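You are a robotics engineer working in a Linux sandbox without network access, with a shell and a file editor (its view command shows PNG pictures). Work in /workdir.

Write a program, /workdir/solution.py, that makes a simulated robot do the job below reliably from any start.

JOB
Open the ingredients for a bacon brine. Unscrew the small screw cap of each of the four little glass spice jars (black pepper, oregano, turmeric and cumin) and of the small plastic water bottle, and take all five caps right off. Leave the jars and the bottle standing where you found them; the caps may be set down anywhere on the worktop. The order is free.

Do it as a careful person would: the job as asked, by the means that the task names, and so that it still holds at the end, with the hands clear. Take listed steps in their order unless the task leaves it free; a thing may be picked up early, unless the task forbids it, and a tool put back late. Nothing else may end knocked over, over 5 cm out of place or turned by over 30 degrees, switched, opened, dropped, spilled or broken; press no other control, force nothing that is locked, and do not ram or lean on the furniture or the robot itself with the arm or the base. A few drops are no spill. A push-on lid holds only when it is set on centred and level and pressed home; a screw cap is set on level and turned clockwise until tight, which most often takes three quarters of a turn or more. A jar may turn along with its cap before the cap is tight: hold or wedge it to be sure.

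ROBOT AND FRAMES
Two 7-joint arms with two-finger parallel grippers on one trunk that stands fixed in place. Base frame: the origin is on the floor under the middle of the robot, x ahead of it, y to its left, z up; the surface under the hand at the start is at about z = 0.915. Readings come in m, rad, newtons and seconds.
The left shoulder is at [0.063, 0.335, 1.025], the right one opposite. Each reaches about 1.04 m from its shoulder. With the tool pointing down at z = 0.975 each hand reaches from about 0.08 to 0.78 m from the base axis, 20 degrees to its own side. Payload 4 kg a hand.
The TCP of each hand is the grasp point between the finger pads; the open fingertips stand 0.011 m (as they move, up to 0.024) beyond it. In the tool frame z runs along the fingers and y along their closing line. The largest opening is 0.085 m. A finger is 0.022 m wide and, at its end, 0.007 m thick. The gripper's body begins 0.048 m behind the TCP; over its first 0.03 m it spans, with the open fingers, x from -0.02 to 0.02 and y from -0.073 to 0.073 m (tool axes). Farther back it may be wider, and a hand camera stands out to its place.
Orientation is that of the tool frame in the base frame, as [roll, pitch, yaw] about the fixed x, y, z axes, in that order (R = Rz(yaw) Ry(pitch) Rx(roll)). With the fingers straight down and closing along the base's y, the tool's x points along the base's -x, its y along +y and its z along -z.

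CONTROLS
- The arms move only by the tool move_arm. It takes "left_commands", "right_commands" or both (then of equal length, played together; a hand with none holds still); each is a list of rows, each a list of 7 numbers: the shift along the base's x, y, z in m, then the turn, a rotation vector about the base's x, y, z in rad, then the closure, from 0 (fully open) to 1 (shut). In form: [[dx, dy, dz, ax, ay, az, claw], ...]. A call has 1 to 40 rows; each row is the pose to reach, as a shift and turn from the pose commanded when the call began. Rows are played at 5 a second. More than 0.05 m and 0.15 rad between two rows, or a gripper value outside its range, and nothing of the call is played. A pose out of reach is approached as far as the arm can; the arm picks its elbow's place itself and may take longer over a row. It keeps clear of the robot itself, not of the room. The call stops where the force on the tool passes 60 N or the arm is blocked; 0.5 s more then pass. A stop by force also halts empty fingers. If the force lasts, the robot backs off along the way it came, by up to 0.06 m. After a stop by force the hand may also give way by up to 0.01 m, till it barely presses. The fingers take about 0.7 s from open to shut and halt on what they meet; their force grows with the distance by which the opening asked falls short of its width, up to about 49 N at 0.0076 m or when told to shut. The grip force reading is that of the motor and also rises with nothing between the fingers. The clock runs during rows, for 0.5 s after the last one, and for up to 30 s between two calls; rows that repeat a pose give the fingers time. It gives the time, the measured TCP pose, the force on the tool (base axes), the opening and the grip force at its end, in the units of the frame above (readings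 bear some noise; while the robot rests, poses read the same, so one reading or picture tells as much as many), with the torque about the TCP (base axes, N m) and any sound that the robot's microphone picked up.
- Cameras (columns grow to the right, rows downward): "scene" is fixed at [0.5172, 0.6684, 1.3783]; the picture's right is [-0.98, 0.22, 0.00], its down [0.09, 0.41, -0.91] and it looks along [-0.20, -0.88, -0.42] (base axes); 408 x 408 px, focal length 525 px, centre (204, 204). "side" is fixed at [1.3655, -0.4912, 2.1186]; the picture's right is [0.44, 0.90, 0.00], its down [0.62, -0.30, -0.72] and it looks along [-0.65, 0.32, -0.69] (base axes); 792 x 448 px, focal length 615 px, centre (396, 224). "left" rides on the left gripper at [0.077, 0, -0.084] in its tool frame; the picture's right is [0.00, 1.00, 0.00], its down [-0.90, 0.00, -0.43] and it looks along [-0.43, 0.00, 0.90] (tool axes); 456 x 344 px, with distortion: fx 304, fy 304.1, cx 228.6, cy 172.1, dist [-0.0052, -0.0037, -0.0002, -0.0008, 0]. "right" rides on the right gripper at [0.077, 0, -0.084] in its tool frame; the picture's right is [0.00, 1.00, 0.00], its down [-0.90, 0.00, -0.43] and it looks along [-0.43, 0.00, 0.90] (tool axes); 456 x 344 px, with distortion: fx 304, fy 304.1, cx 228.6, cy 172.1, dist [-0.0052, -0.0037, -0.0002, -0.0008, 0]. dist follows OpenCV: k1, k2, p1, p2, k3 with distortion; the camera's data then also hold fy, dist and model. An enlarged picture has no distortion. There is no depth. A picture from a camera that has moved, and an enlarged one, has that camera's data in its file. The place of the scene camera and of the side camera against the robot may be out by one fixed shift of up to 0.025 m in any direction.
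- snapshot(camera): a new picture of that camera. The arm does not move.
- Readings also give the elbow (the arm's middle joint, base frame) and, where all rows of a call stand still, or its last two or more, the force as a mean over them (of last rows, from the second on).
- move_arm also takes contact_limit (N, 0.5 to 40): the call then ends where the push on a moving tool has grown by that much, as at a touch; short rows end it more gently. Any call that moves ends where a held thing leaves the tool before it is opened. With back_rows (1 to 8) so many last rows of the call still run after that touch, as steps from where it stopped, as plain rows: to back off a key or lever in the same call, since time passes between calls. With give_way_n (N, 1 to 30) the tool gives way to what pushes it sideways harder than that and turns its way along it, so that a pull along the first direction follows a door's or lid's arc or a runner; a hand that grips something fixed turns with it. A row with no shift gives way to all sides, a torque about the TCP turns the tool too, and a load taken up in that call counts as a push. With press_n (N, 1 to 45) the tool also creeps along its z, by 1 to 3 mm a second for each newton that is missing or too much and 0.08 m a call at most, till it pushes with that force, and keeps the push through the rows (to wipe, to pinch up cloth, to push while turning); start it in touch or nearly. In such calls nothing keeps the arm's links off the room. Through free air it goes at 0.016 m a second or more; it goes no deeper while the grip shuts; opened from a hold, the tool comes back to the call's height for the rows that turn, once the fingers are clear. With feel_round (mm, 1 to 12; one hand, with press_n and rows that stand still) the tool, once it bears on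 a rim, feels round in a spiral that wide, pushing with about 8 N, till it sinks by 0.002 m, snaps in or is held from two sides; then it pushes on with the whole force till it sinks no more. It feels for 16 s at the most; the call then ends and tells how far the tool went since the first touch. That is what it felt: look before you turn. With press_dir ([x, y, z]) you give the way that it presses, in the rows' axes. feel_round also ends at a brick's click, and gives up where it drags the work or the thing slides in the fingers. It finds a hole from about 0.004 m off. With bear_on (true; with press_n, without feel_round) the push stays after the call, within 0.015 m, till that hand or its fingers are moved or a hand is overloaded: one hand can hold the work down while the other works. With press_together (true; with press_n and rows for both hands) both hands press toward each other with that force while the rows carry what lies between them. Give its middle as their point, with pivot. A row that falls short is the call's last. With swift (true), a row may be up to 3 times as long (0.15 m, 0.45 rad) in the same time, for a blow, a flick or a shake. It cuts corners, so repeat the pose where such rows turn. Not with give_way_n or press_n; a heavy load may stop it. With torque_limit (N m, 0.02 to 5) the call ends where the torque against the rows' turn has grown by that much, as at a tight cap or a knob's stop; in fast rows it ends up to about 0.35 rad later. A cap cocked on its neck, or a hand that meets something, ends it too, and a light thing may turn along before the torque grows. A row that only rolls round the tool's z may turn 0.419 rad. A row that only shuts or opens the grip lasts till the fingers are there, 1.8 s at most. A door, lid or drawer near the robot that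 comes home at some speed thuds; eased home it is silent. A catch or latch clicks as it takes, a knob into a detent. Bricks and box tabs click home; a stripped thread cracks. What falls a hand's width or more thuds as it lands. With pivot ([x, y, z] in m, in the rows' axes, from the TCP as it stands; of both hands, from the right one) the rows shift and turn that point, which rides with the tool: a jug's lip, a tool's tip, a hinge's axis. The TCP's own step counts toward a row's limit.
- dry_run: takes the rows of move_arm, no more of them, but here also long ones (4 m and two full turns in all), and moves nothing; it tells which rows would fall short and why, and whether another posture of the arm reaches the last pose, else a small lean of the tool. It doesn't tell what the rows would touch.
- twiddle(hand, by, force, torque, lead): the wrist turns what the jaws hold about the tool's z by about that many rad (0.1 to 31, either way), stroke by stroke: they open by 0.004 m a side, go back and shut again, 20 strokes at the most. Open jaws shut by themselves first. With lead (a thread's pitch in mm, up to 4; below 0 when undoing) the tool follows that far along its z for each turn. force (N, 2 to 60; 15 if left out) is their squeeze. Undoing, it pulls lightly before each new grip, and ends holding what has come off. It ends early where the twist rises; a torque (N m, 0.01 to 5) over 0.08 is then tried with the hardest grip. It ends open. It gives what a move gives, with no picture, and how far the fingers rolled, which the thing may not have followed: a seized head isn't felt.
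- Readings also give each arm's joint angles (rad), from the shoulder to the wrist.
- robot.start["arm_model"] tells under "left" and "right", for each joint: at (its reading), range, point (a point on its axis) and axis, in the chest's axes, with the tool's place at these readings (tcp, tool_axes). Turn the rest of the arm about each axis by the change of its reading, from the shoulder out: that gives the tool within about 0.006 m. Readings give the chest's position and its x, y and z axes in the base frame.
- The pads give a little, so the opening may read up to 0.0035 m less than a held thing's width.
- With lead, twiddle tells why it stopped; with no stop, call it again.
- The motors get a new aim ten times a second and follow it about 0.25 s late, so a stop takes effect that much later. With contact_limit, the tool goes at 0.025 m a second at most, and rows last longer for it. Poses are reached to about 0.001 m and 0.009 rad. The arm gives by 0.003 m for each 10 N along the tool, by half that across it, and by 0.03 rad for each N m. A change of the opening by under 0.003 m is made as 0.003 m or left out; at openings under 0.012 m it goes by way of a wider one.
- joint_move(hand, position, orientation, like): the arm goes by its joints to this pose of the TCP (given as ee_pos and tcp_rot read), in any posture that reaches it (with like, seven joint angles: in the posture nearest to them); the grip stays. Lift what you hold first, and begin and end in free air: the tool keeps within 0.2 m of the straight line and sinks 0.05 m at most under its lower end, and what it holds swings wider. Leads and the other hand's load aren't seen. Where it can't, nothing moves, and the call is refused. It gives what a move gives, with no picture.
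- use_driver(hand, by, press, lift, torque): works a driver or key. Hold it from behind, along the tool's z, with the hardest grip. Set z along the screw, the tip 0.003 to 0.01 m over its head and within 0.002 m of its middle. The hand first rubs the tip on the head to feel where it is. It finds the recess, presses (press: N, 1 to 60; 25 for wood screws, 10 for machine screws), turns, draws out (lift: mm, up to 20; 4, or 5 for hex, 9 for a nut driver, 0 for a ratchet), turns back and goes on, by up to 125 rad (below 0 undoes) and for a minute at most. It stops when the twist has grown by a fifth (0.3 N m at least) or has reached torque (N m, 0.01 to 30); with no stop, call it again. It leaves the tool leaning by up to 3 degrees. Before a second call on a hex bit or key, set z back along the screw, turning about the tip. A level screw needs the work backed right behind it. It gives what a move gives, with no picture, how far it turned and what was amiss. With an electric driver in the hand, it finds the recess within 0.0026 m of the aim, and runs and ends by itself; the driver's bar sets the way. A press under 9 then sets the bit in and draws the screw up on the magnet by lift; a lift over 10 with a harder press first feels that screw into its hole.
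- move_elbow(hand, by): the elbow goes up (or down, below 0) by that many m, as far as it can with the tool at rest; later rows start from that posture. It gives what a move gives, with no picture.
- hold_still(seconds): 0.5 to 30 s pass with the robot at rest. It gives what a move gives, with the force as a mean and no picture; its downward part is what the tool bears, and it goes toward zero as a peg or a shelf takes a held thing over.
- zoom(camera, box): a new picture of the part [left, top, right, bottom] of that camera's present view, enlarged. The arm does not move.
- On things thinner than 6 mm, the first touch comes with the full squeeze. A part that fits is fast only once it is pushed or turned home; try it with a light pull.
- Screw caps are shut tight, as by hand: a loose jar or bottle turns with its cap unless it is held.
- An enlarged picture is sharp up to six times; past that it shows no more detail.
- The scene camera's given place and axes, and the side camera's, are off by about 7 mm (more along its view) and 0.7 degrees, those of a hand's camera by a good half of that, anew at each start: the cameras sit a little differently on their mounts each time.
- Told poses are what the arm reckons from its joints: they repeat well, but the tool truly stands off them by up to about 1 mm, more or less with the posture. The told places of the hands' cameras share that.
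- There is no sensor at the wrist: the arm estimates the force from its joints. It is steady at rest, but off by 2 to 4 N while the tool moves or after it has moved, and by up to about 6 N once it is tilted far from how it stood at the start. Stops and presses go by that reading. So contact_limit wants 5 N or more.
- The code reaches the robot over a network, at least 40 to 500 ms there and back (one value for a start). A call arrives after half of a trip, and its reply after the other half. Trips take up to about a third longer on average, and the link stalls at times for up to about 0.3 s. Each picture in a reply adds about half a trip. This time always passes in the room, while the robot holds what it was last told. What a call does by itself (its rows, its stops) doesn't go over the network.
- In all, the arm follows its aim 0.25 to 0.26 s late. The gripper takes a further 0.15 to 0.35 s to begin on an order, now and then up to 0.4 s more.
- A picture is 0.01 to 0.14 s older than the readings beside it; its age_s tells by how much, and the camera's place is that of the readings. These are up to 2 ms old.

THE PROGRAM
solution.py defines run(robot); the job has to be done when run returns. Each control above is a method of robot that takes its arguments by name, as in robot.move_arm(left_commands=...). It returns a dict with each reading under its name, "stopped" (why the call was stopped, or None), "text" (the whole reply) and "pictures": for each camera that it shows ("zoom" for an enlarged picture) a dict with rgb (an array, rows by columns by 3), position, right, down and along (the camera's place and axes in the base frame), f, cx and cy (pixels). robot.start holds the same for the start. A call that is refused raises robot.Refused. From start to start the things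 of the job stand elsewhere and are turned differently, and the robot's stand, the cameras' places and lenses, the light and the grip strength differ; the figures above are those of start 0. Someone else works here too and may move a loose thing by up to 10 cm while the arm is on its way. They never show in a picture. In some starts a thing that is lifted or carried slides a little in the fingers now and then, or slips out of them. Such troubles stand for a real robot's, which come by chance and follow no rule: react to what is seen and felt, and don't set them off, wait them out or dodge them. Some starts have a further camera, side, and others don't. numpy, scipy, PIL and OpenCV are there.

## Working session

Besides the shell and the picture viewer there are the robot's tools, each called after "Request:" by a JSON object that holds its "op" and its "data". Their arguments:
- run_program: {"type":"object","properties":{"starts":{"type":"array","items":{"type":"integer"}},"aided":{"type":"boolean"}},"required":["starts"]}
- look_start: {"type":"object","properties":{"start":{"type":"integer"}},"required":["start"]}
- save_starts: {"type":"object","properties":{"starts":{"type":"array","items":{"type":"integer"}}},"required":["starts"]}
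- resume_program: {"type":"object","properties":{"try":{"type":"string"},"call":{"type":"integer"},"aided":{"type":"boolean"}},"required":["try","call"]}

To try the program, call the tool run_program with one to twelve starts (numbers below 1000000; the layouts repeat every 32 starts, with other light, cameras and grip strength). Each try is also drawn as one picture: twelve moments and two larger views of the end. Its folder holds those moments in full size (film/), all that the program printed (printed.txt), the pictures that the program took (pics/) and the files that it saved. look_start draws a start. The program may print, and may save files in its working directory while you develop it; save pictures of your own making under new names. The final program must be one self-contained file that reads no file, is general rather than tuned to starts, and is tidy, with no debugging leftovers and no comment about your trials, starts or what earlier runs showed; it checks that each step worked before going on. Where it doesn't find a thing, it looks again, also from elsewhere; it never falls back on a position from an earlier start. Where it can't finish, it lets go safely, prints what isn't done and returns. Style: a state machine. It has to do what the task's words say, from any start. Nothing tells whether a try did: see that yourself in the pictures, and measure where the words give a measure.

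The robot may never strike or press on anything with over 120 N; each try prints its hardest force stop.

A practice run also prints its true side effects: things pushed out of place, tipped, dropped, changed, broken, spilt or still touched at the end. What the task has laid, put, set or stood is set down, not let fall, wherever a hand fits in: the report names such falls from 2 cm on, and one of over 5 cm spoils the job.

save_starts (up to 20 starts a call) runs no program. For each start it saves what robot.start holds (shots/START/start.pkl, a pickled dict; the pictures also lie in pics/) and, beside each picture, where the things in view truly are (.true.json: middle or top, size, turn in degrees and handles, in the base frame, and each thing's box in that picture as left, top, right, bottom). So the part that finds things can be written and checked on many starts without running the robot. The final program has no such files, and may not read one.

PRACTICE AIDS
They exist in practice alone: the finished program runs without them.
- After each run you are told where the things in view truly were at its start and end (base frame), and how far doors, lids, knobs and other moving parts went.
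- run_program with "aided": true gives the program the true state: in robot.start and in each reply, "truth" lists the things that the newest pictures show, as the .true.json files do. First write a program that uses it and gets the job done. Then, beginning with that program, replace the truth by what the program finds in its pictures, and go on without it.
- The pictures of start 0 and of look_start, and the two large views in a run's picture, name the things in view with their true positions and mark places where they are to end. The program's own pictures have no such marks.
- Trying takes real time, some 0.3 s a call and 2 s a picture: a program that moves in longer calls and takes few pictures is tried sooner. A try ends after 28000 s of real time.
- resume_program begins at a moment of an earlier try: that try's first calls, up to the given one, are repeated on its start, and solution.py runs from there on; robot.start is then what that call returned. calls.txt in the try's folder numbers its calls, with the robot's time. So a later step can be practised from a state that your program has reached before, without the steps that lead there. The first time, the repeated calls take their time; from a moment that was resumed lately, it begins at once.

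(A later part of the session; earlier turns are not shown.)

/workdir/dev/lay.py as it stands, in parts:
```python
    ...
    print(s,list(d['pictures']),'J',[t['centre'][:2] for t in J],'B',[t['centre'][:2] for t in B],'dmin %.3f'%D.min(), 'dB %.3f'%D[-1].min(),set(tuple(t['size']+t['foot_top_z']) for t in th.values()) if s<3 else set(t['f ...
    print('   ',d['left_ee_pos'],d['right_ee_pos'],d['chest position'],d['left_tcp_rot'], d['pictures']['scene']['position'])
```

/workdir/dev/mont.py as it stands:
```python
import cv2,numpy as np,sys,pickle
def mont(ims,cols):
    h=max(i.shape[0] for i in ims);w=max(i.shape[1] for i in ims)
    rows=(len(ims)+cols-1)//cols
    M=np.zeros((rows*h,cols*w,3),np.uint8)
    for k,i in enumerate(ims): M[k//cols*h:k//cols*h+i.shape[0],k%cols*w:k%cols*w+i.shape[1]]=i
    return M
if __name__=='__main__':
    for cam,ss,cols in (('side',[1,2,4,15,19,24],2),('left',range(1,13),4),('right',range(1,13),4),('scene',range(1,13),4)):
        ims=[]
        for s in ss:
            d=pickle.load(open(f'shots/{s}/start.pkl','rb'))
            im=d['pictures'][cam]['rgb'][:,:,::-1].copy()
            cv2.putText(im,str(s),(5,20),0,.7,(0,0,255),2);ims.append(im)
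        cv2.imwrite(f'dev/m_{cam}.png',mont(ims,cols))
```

View /workdir/dev/m_side.png

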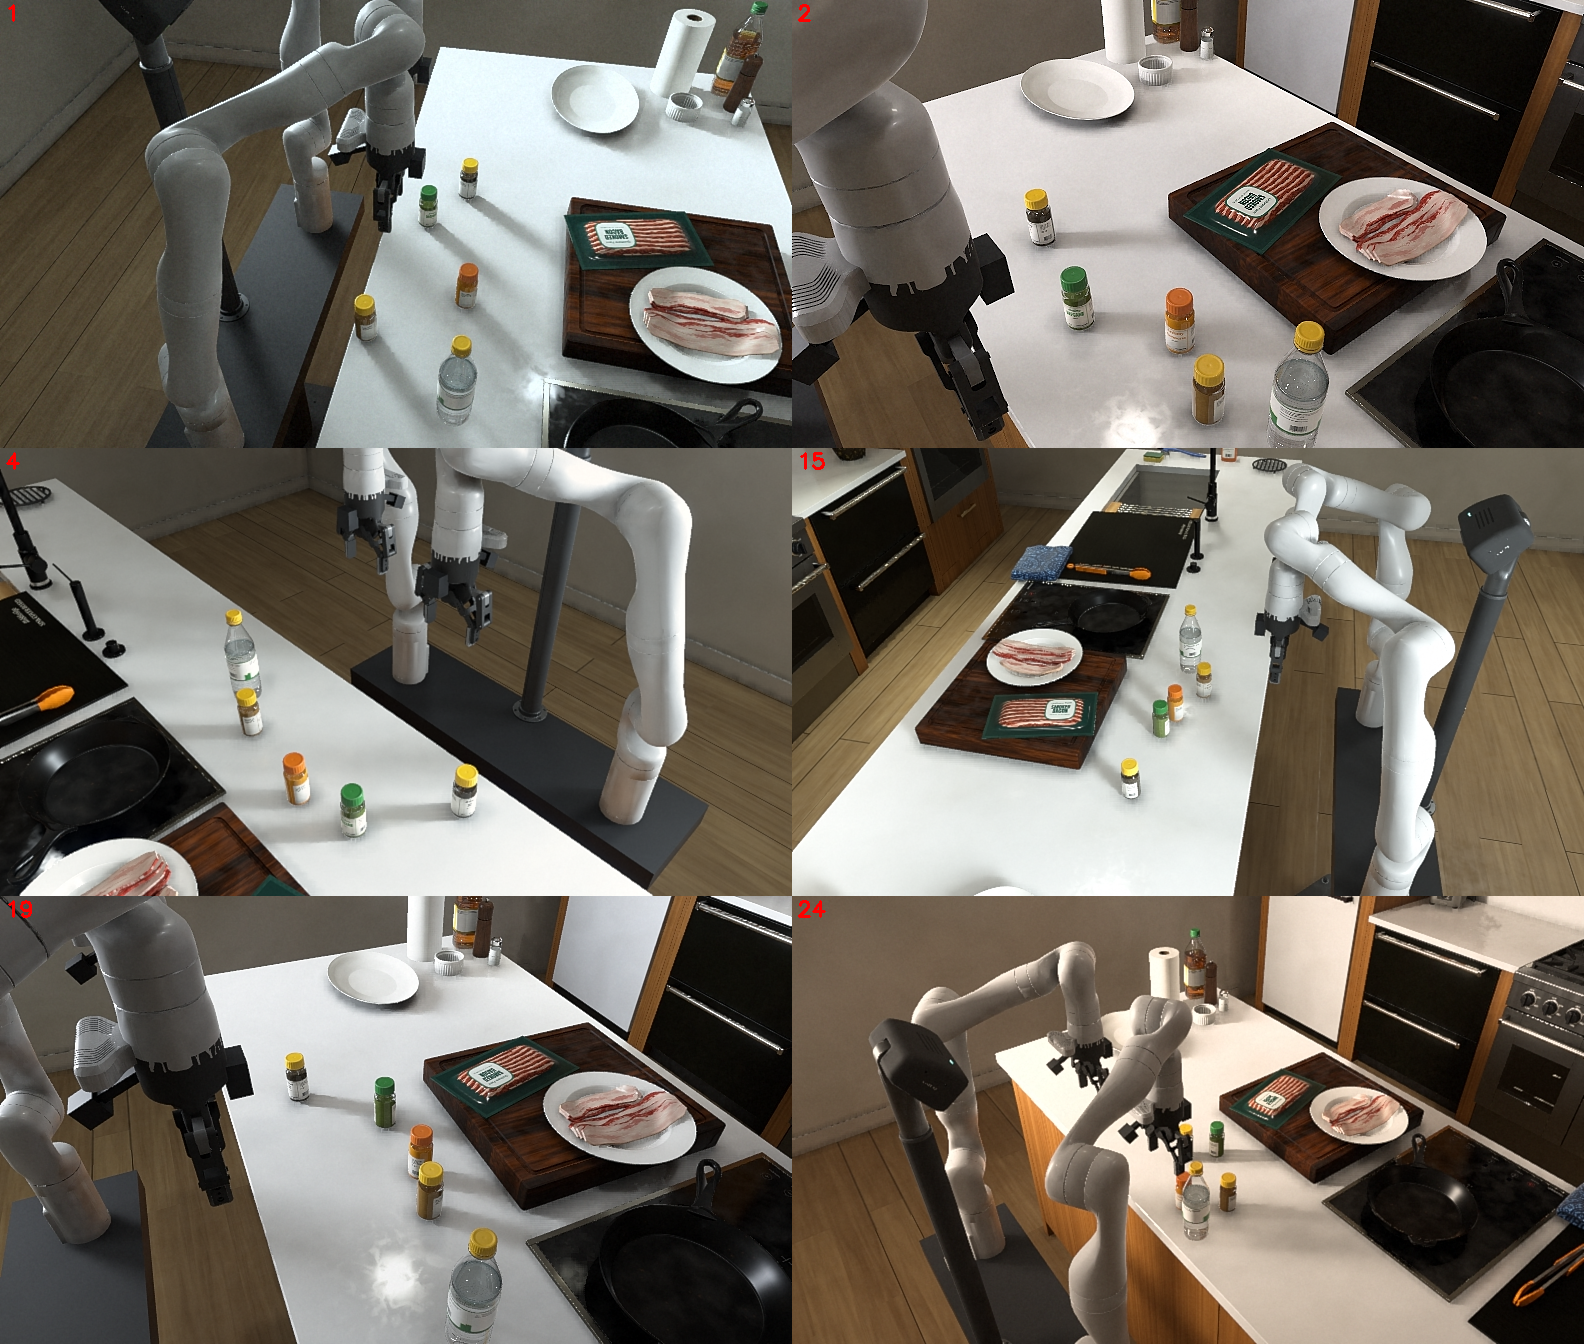

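View /workdir/dev/m_left.png

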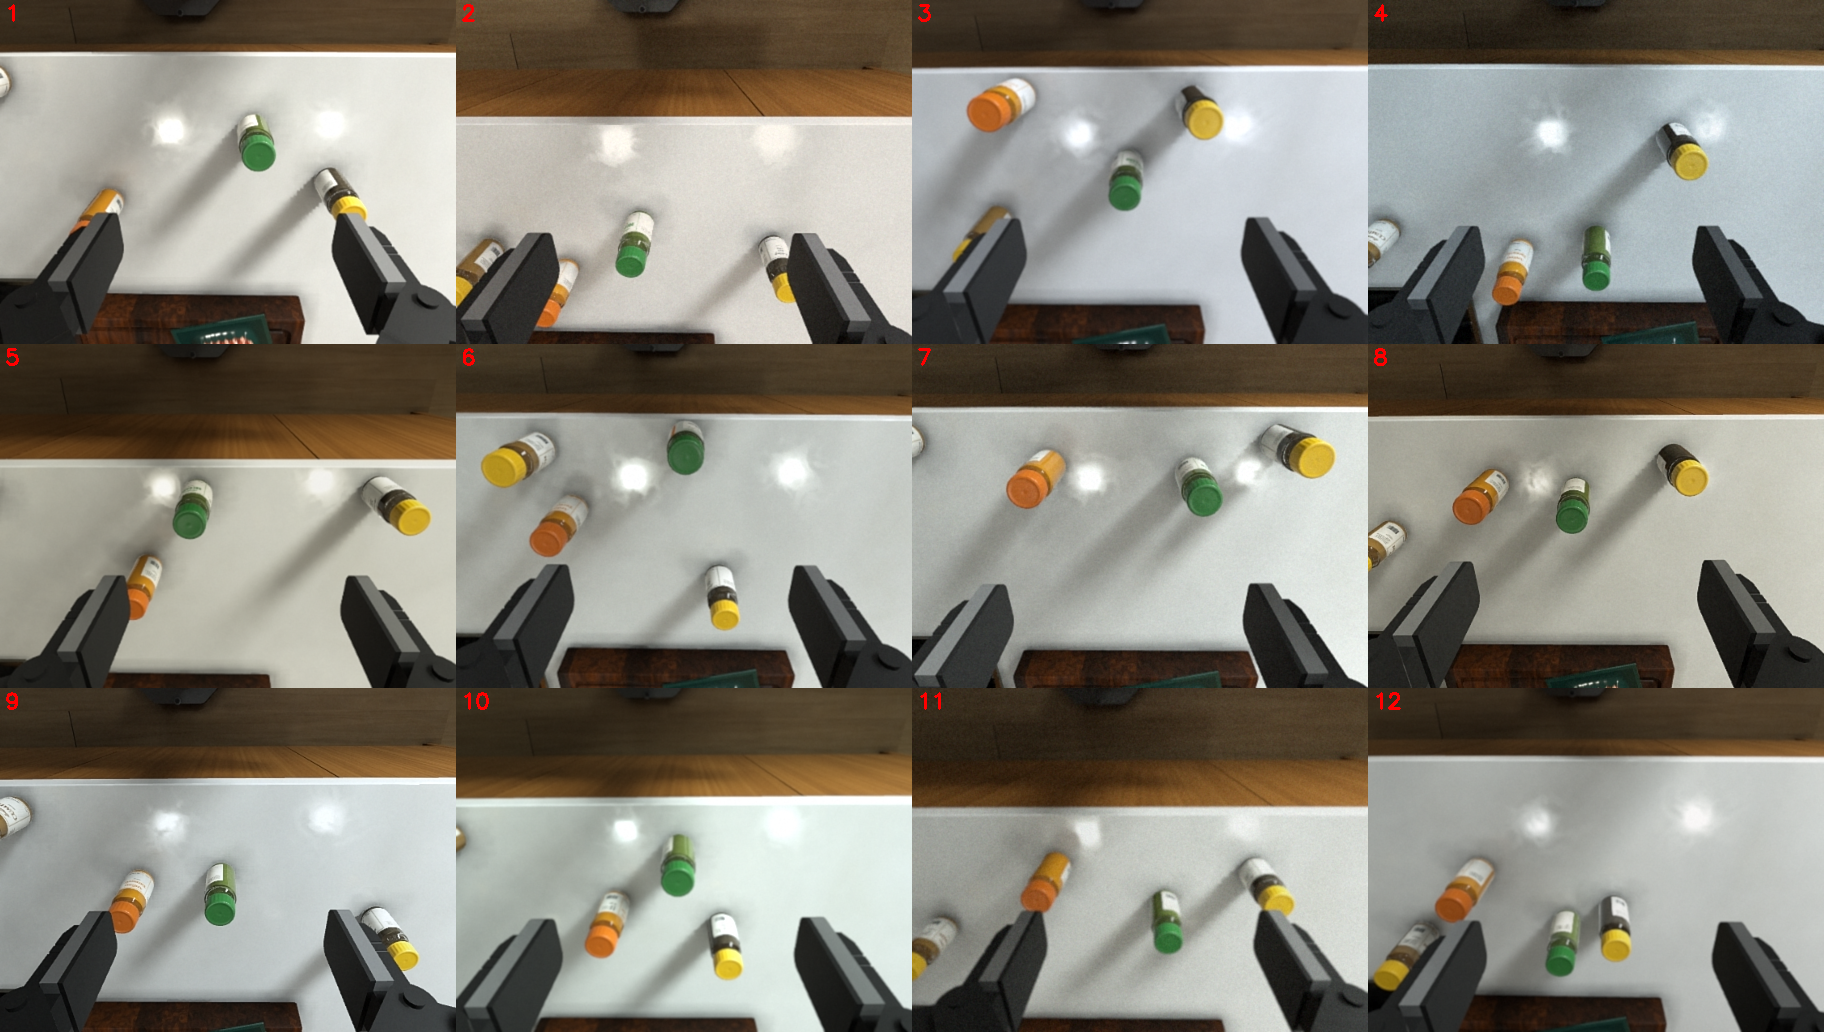

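View /workdir/dev/m_right.png

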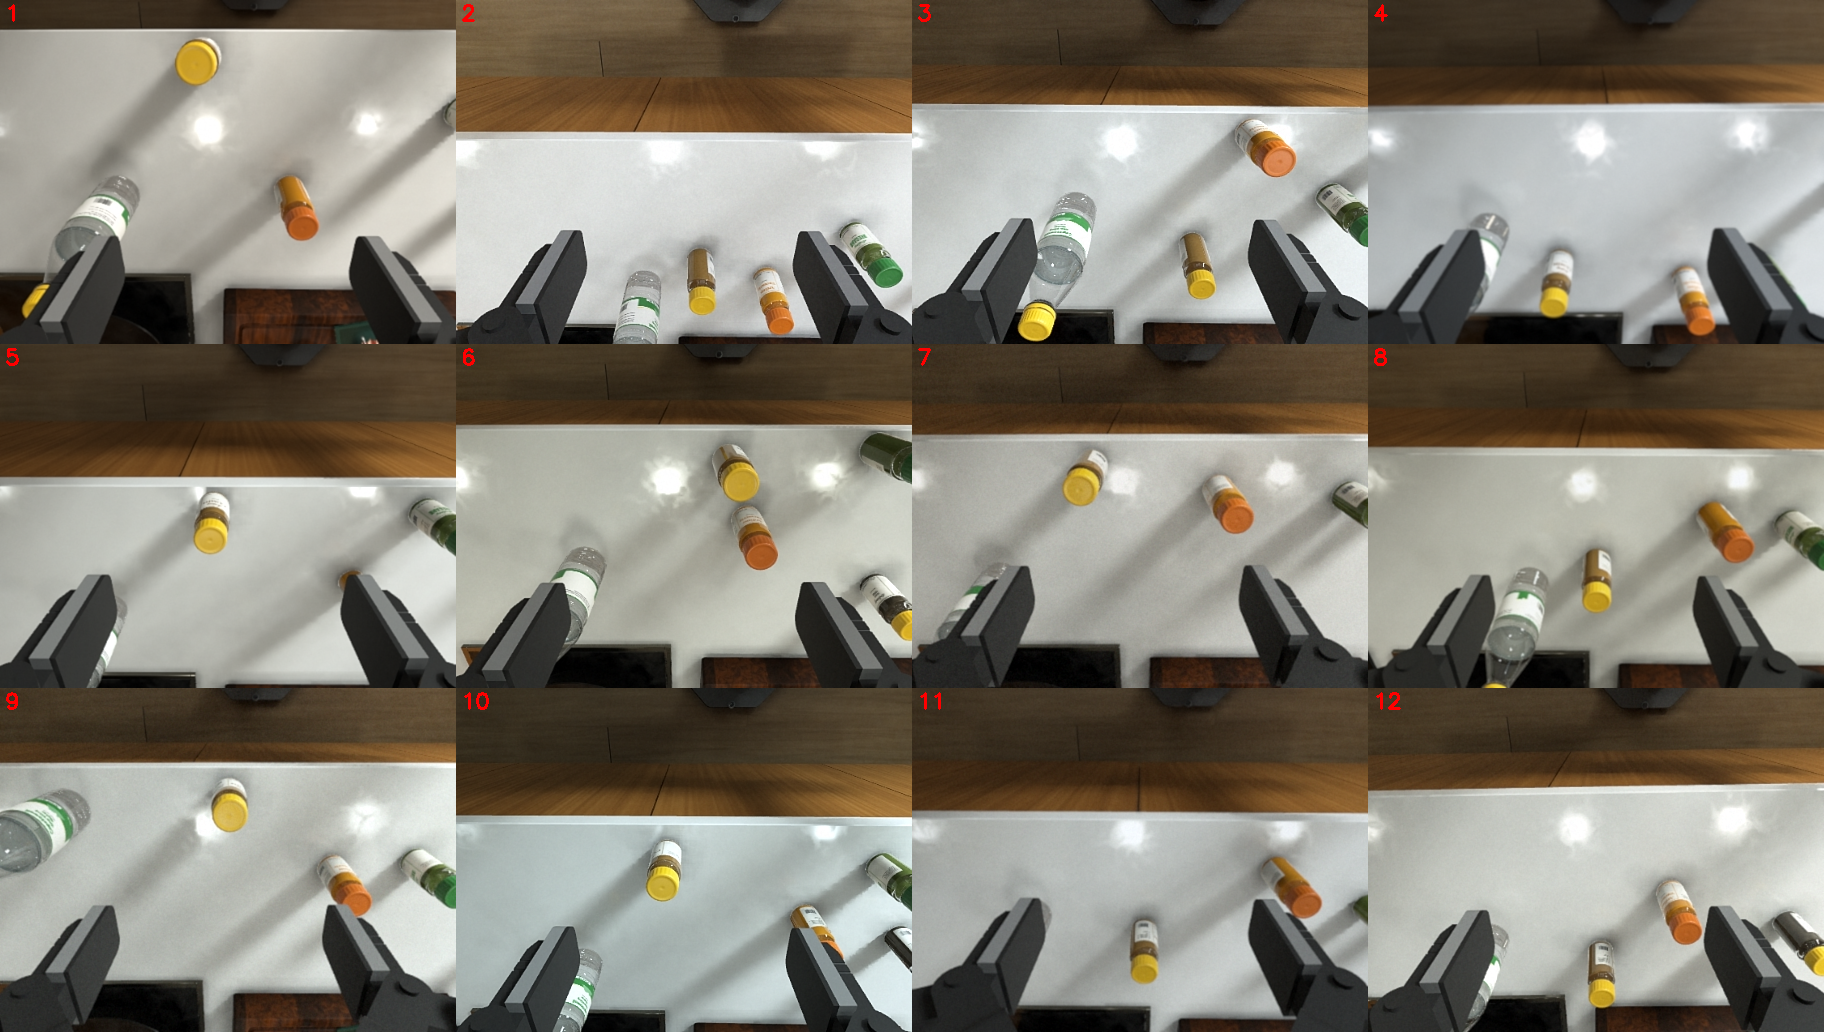

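```bash
cd /workdir; cat > dev/base.py <<'E'
import numpy as np, cv2, pickle, time
from scipy.spatial.transform import Rotation as Rot
np.set_printoptions(precision=4,suppress=True,linewidth=160)
class B:
    def __init__(s,robot):
        s.r=robot; s.last=robot.start; s.claw={'left':0.,'right':0.}
    def pose(s,h):
        return np.array(s.last[h+'_ee_pos']),Rot.from_euler('xyz',s.last[h+'_tcp_rot']).as_matrix()
    def call(s,name,**k):
        t=time.time()
        o=getattr(s.r,name)(**k)
        if 'left_ee_pos' in o: s.last=o
        return o
    def rep(s,tag,h):
        o=s.last
        print(tag,h,'t',o['time_s'],'p',o[h+'_ee_pos'],o[h+'_tcp_rot'],'F',o[h+'_wrist_force'],'M',o[h+'_moment'],'w',o[h+'_gripper_width'],o[h+'_gripper_force'],'q',o[h+'_joint angles'],'stop',o['stopped'])
    def go(s,h,p=None,R=None,claw=None,step=0.04,astep=0.14,hold=0,**k):
        p0,R0=s.pose(h)
        d=np.zeros(3) if p is None else np.array(p)-p0
        rv=np.zeros(3) if R is None else Rot.from_matrix(R@R0.T).as_rotvec()
        n=max(1,int(np.ceil(max(np.linalg.norm(d)/step,np.linalg.norm(rv)/astep))))
        if claw is not None: s.claw[h]=claw
        rows=[[*(d*i/n),*(rv*i/n),s.claw[h]] for i in range(1,n+1)]
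        rows+= [rows[-1]]*hold
        rows=[[float(v) for v in r] for r in rows]
        return s.call('move_arm',**{h+'_commands':rows},**k)
    def shift(s,h,d=(0,0,0),rv=(0,0,0),n=1,claw=None,hold=0,**k):
        if claw is not None: s.claw[h]=claw
        d=np.array(d,float);rv=np.array(rv,float)
        rows=[[*(d*i/n),*(rv*i/n),s.claw[h]] for i in range(1,n+1)]
        rows+= [rows[-1]]*hold
        rows=[[float(v) for v in r] for r in rows]
        return s.call('move_arm',**{h+'_commands':rows},**k)
def frame(z,x):
    z=np.array(z,float);z/=np.linalg.norm(z);x=np.array(x,float);x=x-z*(x@z);x/=np.linalg.norm(x)
    return np.c_[x,np.cross(z,x),z]
E
cat > dev/e1.py <<'E'
def run(robot):
    b=B(robot)
    c=robot.start['pictures']['scene']
    out=[]
    o=b.go('right',[0.3,-0.4,1.3]); print(o['text']); print(o.keys(), o['pictures'].keys())
    p=c['position']+0.55*c['along']+0.085*c['down']
    for x in (c['right'],c['along'],-c['right'],):
        R=frame(c['down'],x)
        o=b.go('left',p,R); b.rep('at','left')
        for cl in ((0,0.3,0.55) if x is c['along'] else (0,)):
            b.shift('left',claw=cl); b.rep('claw','left')
            z=robot.zoom(camera='scene',box=[54,54,354,354])
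            pic=z['pictures']['zoom']
            print({k:(v if k!='rgb' else v.shape) for k,v in pic.items()}, list(z.keys()))
            out.append((b.pose('left'),b.last['left_gripper_width'],pic))
        b.shift('left',claw=0)
    pickle.dump(out,open('geo.pkl','wb'))
    o=robot.dry_run(left_commands=[[0.6,0,0,0,0,0,0]]); print(o['text']); print(o.keys())
E
cat dev/base.py dev/e1.py > solution.py
```

```text
(no output)
```

Request:
{"op": "run_program", "data": {"starts": [0], "aided": true}}

```text
start 0: the program ran to its end; ended at 19 s after 18 calls; force stops 0; side effects: none; picture: runs/003_start0/film.png
truly, at the start (base frame, m): spice jar middle [0.572, 0.018, 0.965], turned 99.0 degrees; spice jar middle [0.553, 0.199, 0.965], turned 115.0 degrees; spice jar middle [0.413, 0.073, 0.965], turned 102.0 degrees; spice jar middle [0.584, -0.138, 0.965], turned 63.0 degrees; water bottle middle [0.359, -0.216, 1.021], turned 74.0 degrees; lid middle [0.359, -0.216, 1.125], turned 74.0 degrees; lid middle [0.413, 0.073, 1.009], turned 102.0 degrees; lid middle [0.553, 0.199, 1.009], turned 115.0 degrees; lid middle [0.584, -0.138, 1.009], turned 63.0 degrees; lid middle [0.572, 0.018, 1.009], turned 99.0 degrees
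truly, at the end (base frame, m): spice jar middle [0.572, 0.018, 0.965], turned 99.0 degrees; spice jar middle [0.553, 0.199, 0.965], turned 115.0 degrees; spice jar middle [0.413, 0.073, 0.965], turned 102.0 degrees; spice jar middle [0.584, -0.138, 0.965], turned 63.0 degrees; water bottle middle [0.359, -0.216, 1.021], turned 74.0 degrees; lid middle [0.553, 0.199, 1.009], turned 115.0 degrees; lid middle [0.413, 0.073, 1.009], turned 102.0 degrees; lid middle [0.359, -0.216, 1.125], turned 74.0 degrees; lid middle [0.572, 0.018, 1.009], turned 99.0 degrees; lid middle [0.584, -0.138, 1.009], turned 63.0 degrees; sealed bacon pack middle [0.847, 0.142, 0.981]
7] [3.14, 0.433, -1.796] F [0.8, 0.9, -2.7] M [0.17, 0.16, 0.16] w 0.0853 0.1 q [0.66, 0.243, 0.037, 1.593, 0.389, 1.491, 1.103] stop None
{'position': array([0.5172, 0.6684, 1.3783]), 'right': array([-0.9754,  0.2204,  0.    ]), 'down': array([ 0.0928,  0.4106, -0.9071]), 'along': array([-0.1999, -0.8848, -0.4209]), 'f': 713.6, 'cx': 204.0, 'cy': 204.0, 'age_s': 0.065, 'rgb': (408, 408, 3)} ['stopped', 'text', '1.36 times; it has an f, cx and cy of its own', 'truth', 'pictures']
claw left t 11.2 p [0.4142, 0.2168, 1.0696] [3.14, 0.433, -1.796] F [0.9, 0.9, -2.7] M [0.17, 0.17, 0.16] w 0.0592 0.1 q [0.66, 0.243, 0.037, 1.593, 0.389, 1.491, 1.103] stop None
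{'position': array([0.5172, 0.6684, 1.3783]), 'right': array([-0.9754,  0.2204,  0.    ]), 'down': array([ 0.0928,  0.4106, -0.9071]), 'along': array([-0.1999, -0.8848, -0.4209]), 'f': 713.6, 'cx': 204.0, 'cy': 204.0, 'age_s': 0.083, 'rgb': (408, 408, 3)} ['stopped', 'text', '1.36 times; it has an f, cx and cy of its own', 'truth', 'pictures']
claw left t 12.6 p [0.4142, 0.2168, 1.0696] [3.14, 0.433, -1.796] F [0.9, 0.8, -2.6] M [0.18, 0.18, 0.18] w 0.0383 0.1 q [0.66, 0.243, 0.037, 1.593, 0.389, 1.491, 1.103] stop None
{'position': array([0.5172, 0.6684, 1.3783]), 'right': array([-0.9754,  0.2204,  0.    ]), 'down': array([ 0.0928,  0.4106, -0.9071]), 'along': array([-0.1999, -0.8848, -0.4209]), 'f': 713.6, 'cx': 204.0, 'cy': 204.0, 'age_s': 0.078, 'rgb': (408, 408, 3)} ['stopped', 'text', '1.36 times; it has an f, cx and cy of its own', 'truth', 'pictures']
at left t 17.3 p [0.4154, 0.2169, 1.0698] [-2.712, 0.0, -0.214] F [-0.4, -0.5, 0.1] M [0.1, -0.03, 0.21] w 0.0853 0.1 q [0.845, 0.246, 0.283, 1.595, 0.335, 1.471, -0.414] stop None
claw left t 18.1 p [0.4159, 0.2171, 1.0701] [-2.709, 0.003, -0.218] F [-2.1, -0.1, 0.2] M [0.03, -0.19, 0.13] w 0.0853 0.2 q [0.845, 0.248, 0.281, 1.592, 0.337, 1.475, -0.408] stop None
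{'position': array([0.5172, 0.6684, 1.3783]), 'right': array([-0.9754,  0.2204,  0.    ]), 'down': array([ 0.0928,  0.4106, -0.9071]), 'along': array([-0.1999, -0.8848, -0.4209]), 'f': 713.6, 'cx': 204.0, 'cy': 204.0, 'age_s': 0.071, 'rgb': (408, 408, 3)} ['stopped', 'text', '1.36 times; it has an f, cx and cy of its own', 'truth', 'pictures']
left hand would fall short: row 1 (row 1: joint 4, 6 at its end (1 is at the shoulder); short by 0.315 m and 0.0 rad; no clear posture reaches the last pose from here)
dict_keys(['stopped', 'text', 'left hand would fall short', 'truth', 'pictures'])
```

```bash
cd /workdir; ls -R runs/003_start0 | head -80; cat runs/003_start0/calls.txt; head -c 3500 runs/003_start0/printed.txt
```

```text
runs/003_start0:
calls.txt
film
film.png
geo.pkl
pics
printed.txt
solution.py

runs/003_start0/film:
00_0s.png
01_0s.png
02_5s.png
03_5s.png
04_5s.png
05_11s.png
06_11s.png
07_17s.png
08_17s.png
09_17s.png
10_19s.png
11_19s.png

runs/003_start0/pics:
000_left.json
000_left.png
000_right.json
000_right.png
000_scene.json
000_scene.png
000_side.json
000_side.png
004_zoom.json
004_zoom.png
009_zoom.json
009_zoom.png
012_zoom.json
012_zoom.png
014_zoom.json
014_zoom.png
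019_zoom.json
019_zoom.png
1 2.4 s move_arm
2 4.2 s move_arm
3 5.0 s move_arm
4 5.1 s zoom
5 5.9 s move_arm
6 8.9 s move_arm
7 9.7 s move_arm
8 9.8 s zoom
9 11.2 s move_arm
10 11.3 s zoom
11 12.6 s move_arm
12 12.6 s zoom
13 14.3 s move_arm
14 17.3 s move_arm
15 18.1 s move_arm
16 18.1 s zoom
17 19.0 s move_arm
18 19.1 s dry_run
time_s: 2.4
left_ee_pos: [0.3565, 0.12, 1.2392]
left_tcp_rot: [3.141, 0.0, -3.141]
left_wrist_force: [0.9, -0.3, -1.9]
left_moment: [0.0, 0.07, 0.13]
left_gripper_width: 0.0853
left_gripper_force: 0.1
left_joint angles: [0.51, 0.168, -0.138, 1.051, 0.024, 1.923, 2.505]
left_elbow: [0.123, 0.3008, 1.44]
right_ee_pos: [0.3143, -0.325, 1.2807]
right_tcp_rot: [3.142, 0.0, 3.14]
right_wrist_force: [0.3, -0.5, -0.3]
right_moment: [0.09, 0.17, 0.01]
right_gripper_width: 0.0853
right_gripper_force: 0.1
right_joint angles: [0.618, -0.086, 0.517, 1.162, 0.047, 2.053, 3.06]
right_elbow: [0.0371, -0.3539, 1.4438]
right hand out of reach, approached as far as the arm can: row 6 (row 6: joint 6, 7 at its end (1 is at the shoulder); short by 0.039 m and 0.0 rad)
right joints allow a turn about the tool's z of: [6.109, 0.0]
chest position: [0.0002, 0.0001, 1.0247]
chest axes: [[1.0, 0.0, 0.0], [0.0, 1.0, 0.0], [0.0, 0.0, 1.0]]
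dict_keys(['stopped', 'text', 'time_s', 'left_ee_pos', 'left_tcp_rot', 'left_wrist_force', 'left_moment', 'left_gripper_width', 'left_gripper_force', 'left_joint angles', 'left_elbow', 'right_ee_pos', 'right_tcp_rot', 'right_wrist_force', 'right_moment', 'right_gripper_width', 'right_gripper_force', 'right_joint angles', 'right_elbow', 'right hand out of reach, approached as far as the arm can', "right joints allow a turn about the tool's z of", 'chest position', 'chest axes', 'truth', 'pictures']) dict_keys([])
at left t 4.2 p [0.4157, 0.2169, 1.0694] [2.709, -0.004, 2.92] F [0.7, -1.6, -0.8] M [0.35, 0.02, 0.19] w 0.0853 0.0 q [0.511, 0.255, -0.152, 1.583, 0.426, 1.513, 2.632] stop None
claw left t 5.0 p [0.4155, 0.2168, 1.0693] [2.709, -0.002, 2.92] F [0.2, -2.8, -0.3] M [0.49, -0.11, 0.23] w 0.0853 0.1 q [0.511, 0.253, -0.154, 1.585, 0.426, 1.511, 2.63] stop None
{'position': array([0.5172, 0.6684, 1.3783]), 'right': array([-0.9754,  0.2204,  0.    ]), 'down': array([ 0.0928,  0.4106, -0.9071]), 'along': array([-0.1999, -0.8848, -0.4209]), 'f': 713.6, 'cx': 204.0, 'cy': 204.0, 'age_s': 0.072, 'rgb': (408, 408, 3)} ['stopped', 'text', '1.36 times; it has an f, cx and cy of its own', 'truth', 'pictures']
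at left t 8.9 p [0.4141, 0.2167, 1.0696] [3.141, 0.433, -1.794] F [0.9, 1.0, -2.7] M [0.17, 0.17, 0.17] w 0.0853 0.1 q [0.661, 0.243, 0.037, 1.593, 0.389, 1.491, 1.101] stop None
claw left t 9.7 p [0.4142, 0.2168, 1.0697] [3.14, 0.433, -1.796] F [0.8, 0.9, -2.7] M [0.17, 0.16, 0.16] w 0.0853 0.1 q [0.66, 0.243, 0.037, 1.593, 0.389, 1.491, 1.103] stop None
{'position': array([0.5172, 0.6684, 1.3783]), 'right': array([-0.9754,  0.2204,  0.    ]), 'down': array([ 0.0928,  0.4106, -0.9071]), 'along': array([-0.1999, -0.8848, -0.4209]), 'f': 713.6, 'cx': 204.0, 'cy': 204.0, 'age_s': 0.065, 'rgb': (408, 408, 3)} ['stopped', 'text', '1.36 times; it has an f, cx and cy of its own', 'truth', 'pictures']
claw left t 11.2 p [0.4142, 0.2168, 1.0696] [3.14, 0.433, -1.796] F [0.9, 0.9, -2.7] M [0.17, 0.17, 0.16] w 0.0592 0.1 q [0.66, 0.243, 0.037, 1.593, 0.389, 1.491, 1.103] stop None
{'position': array([0.5172, 0.6684, 1.3783]), 'right': array([-0.9754,  0.2204,  0.    ]), 'down': array([ 0.0928,  0.4106, -0.9071]), 'along': array([-0.1999, -0.8848, -0.4209]), 'f': 713.6, 'cx': 204.0, 'cy': 204.0, 'age_s': 0.083, 'rgb': (408, 408, 3)} ['stopped', 'text', '1.36 times; it has an f, cx and cy of its own', 'truth', 'pictures']
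claw left t 12.6 p [0.4142, 0.2168, 1.0696] [3.14, 0.433, -1.796] F [0.9, 0.8, -2.6] M [0.18, 0.18, 0.18] w 0.0383 0.1 
```

View /workdir/runs/003_start0/film.png

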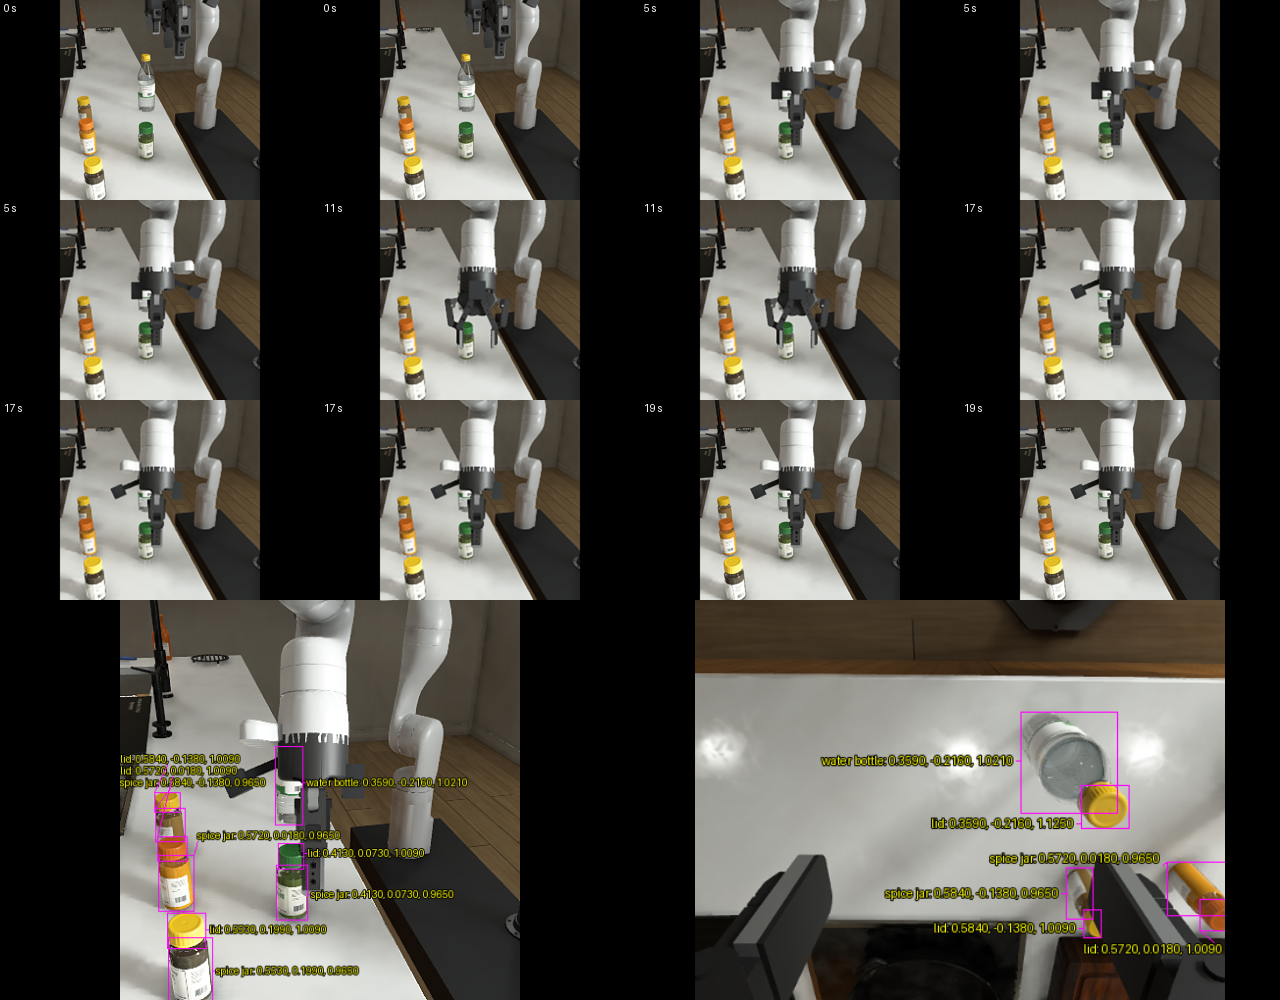

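```bash
cd /workdir; cat > dev/geo.py <<'E'
import pickle,numpy as np,cv2,sys
sys.path.insert(0,'dev')
from mont import mont
out=pickle.load(open('runs/003_start0/geo.pkl','rb'))
ims=[]
for k,((p,R),w,c) in enumerate(out):
    S=2.2
    im=cv2.resize(c['rgb'][:,:,::-1],None,fx=S,fy=S,interpolation=cv2.INTER_CUBIC)
    im=(255*(im/255.)**0.6).astype(np.uint8)
    def pr(v):
        d=p+R@v-c['position'];z=d@c['along']
        return (int(S*(c['cx']+c['f']*(d@c['right'])/z)),int(S*(c['cy']+c['f']*(d@c['down'])/z)))
    ax=0 if k in(0,4) else 1
    for a in np.arange(-0.12,0.121,0.02):
        v=np.zeros(3);v[ax]=a;v0=v+[0,0,0.04];v1=v+[0,0,-0.24]
        cv2.line(im,pr(v0),pr(v1),(0,0,255) if abs(a)<1e-6 else (255,100,0),1);cv2.putText(im,'%d'%round(a*1000),pr(v0+[0,0,.008]),0,.45,(0,0,255))
    for z in np.arange(-0.24,0.041,0.02):
        v=np.zeros(3);v[ax]=.12
        cv2.line(im,pr(v+[0,0,z]),pr(-v+[0,0,z]),(0,0,255) if abs(z)<1e-6 else (255,100,0),1);cv2.putText(im,'%d'%round(z*1000),pr(v+[0,0,z]),0,.45,(0,0,255))
    ims.append(im)
cv2.imwrite('dev/g1.png',mont([ims[0],ims[4]],2));cv2.imwrite('dev/g2.png',mont([ims[1],ims[3]],2))
E
python3 dev/geo.py
```

```text
(no output)
```

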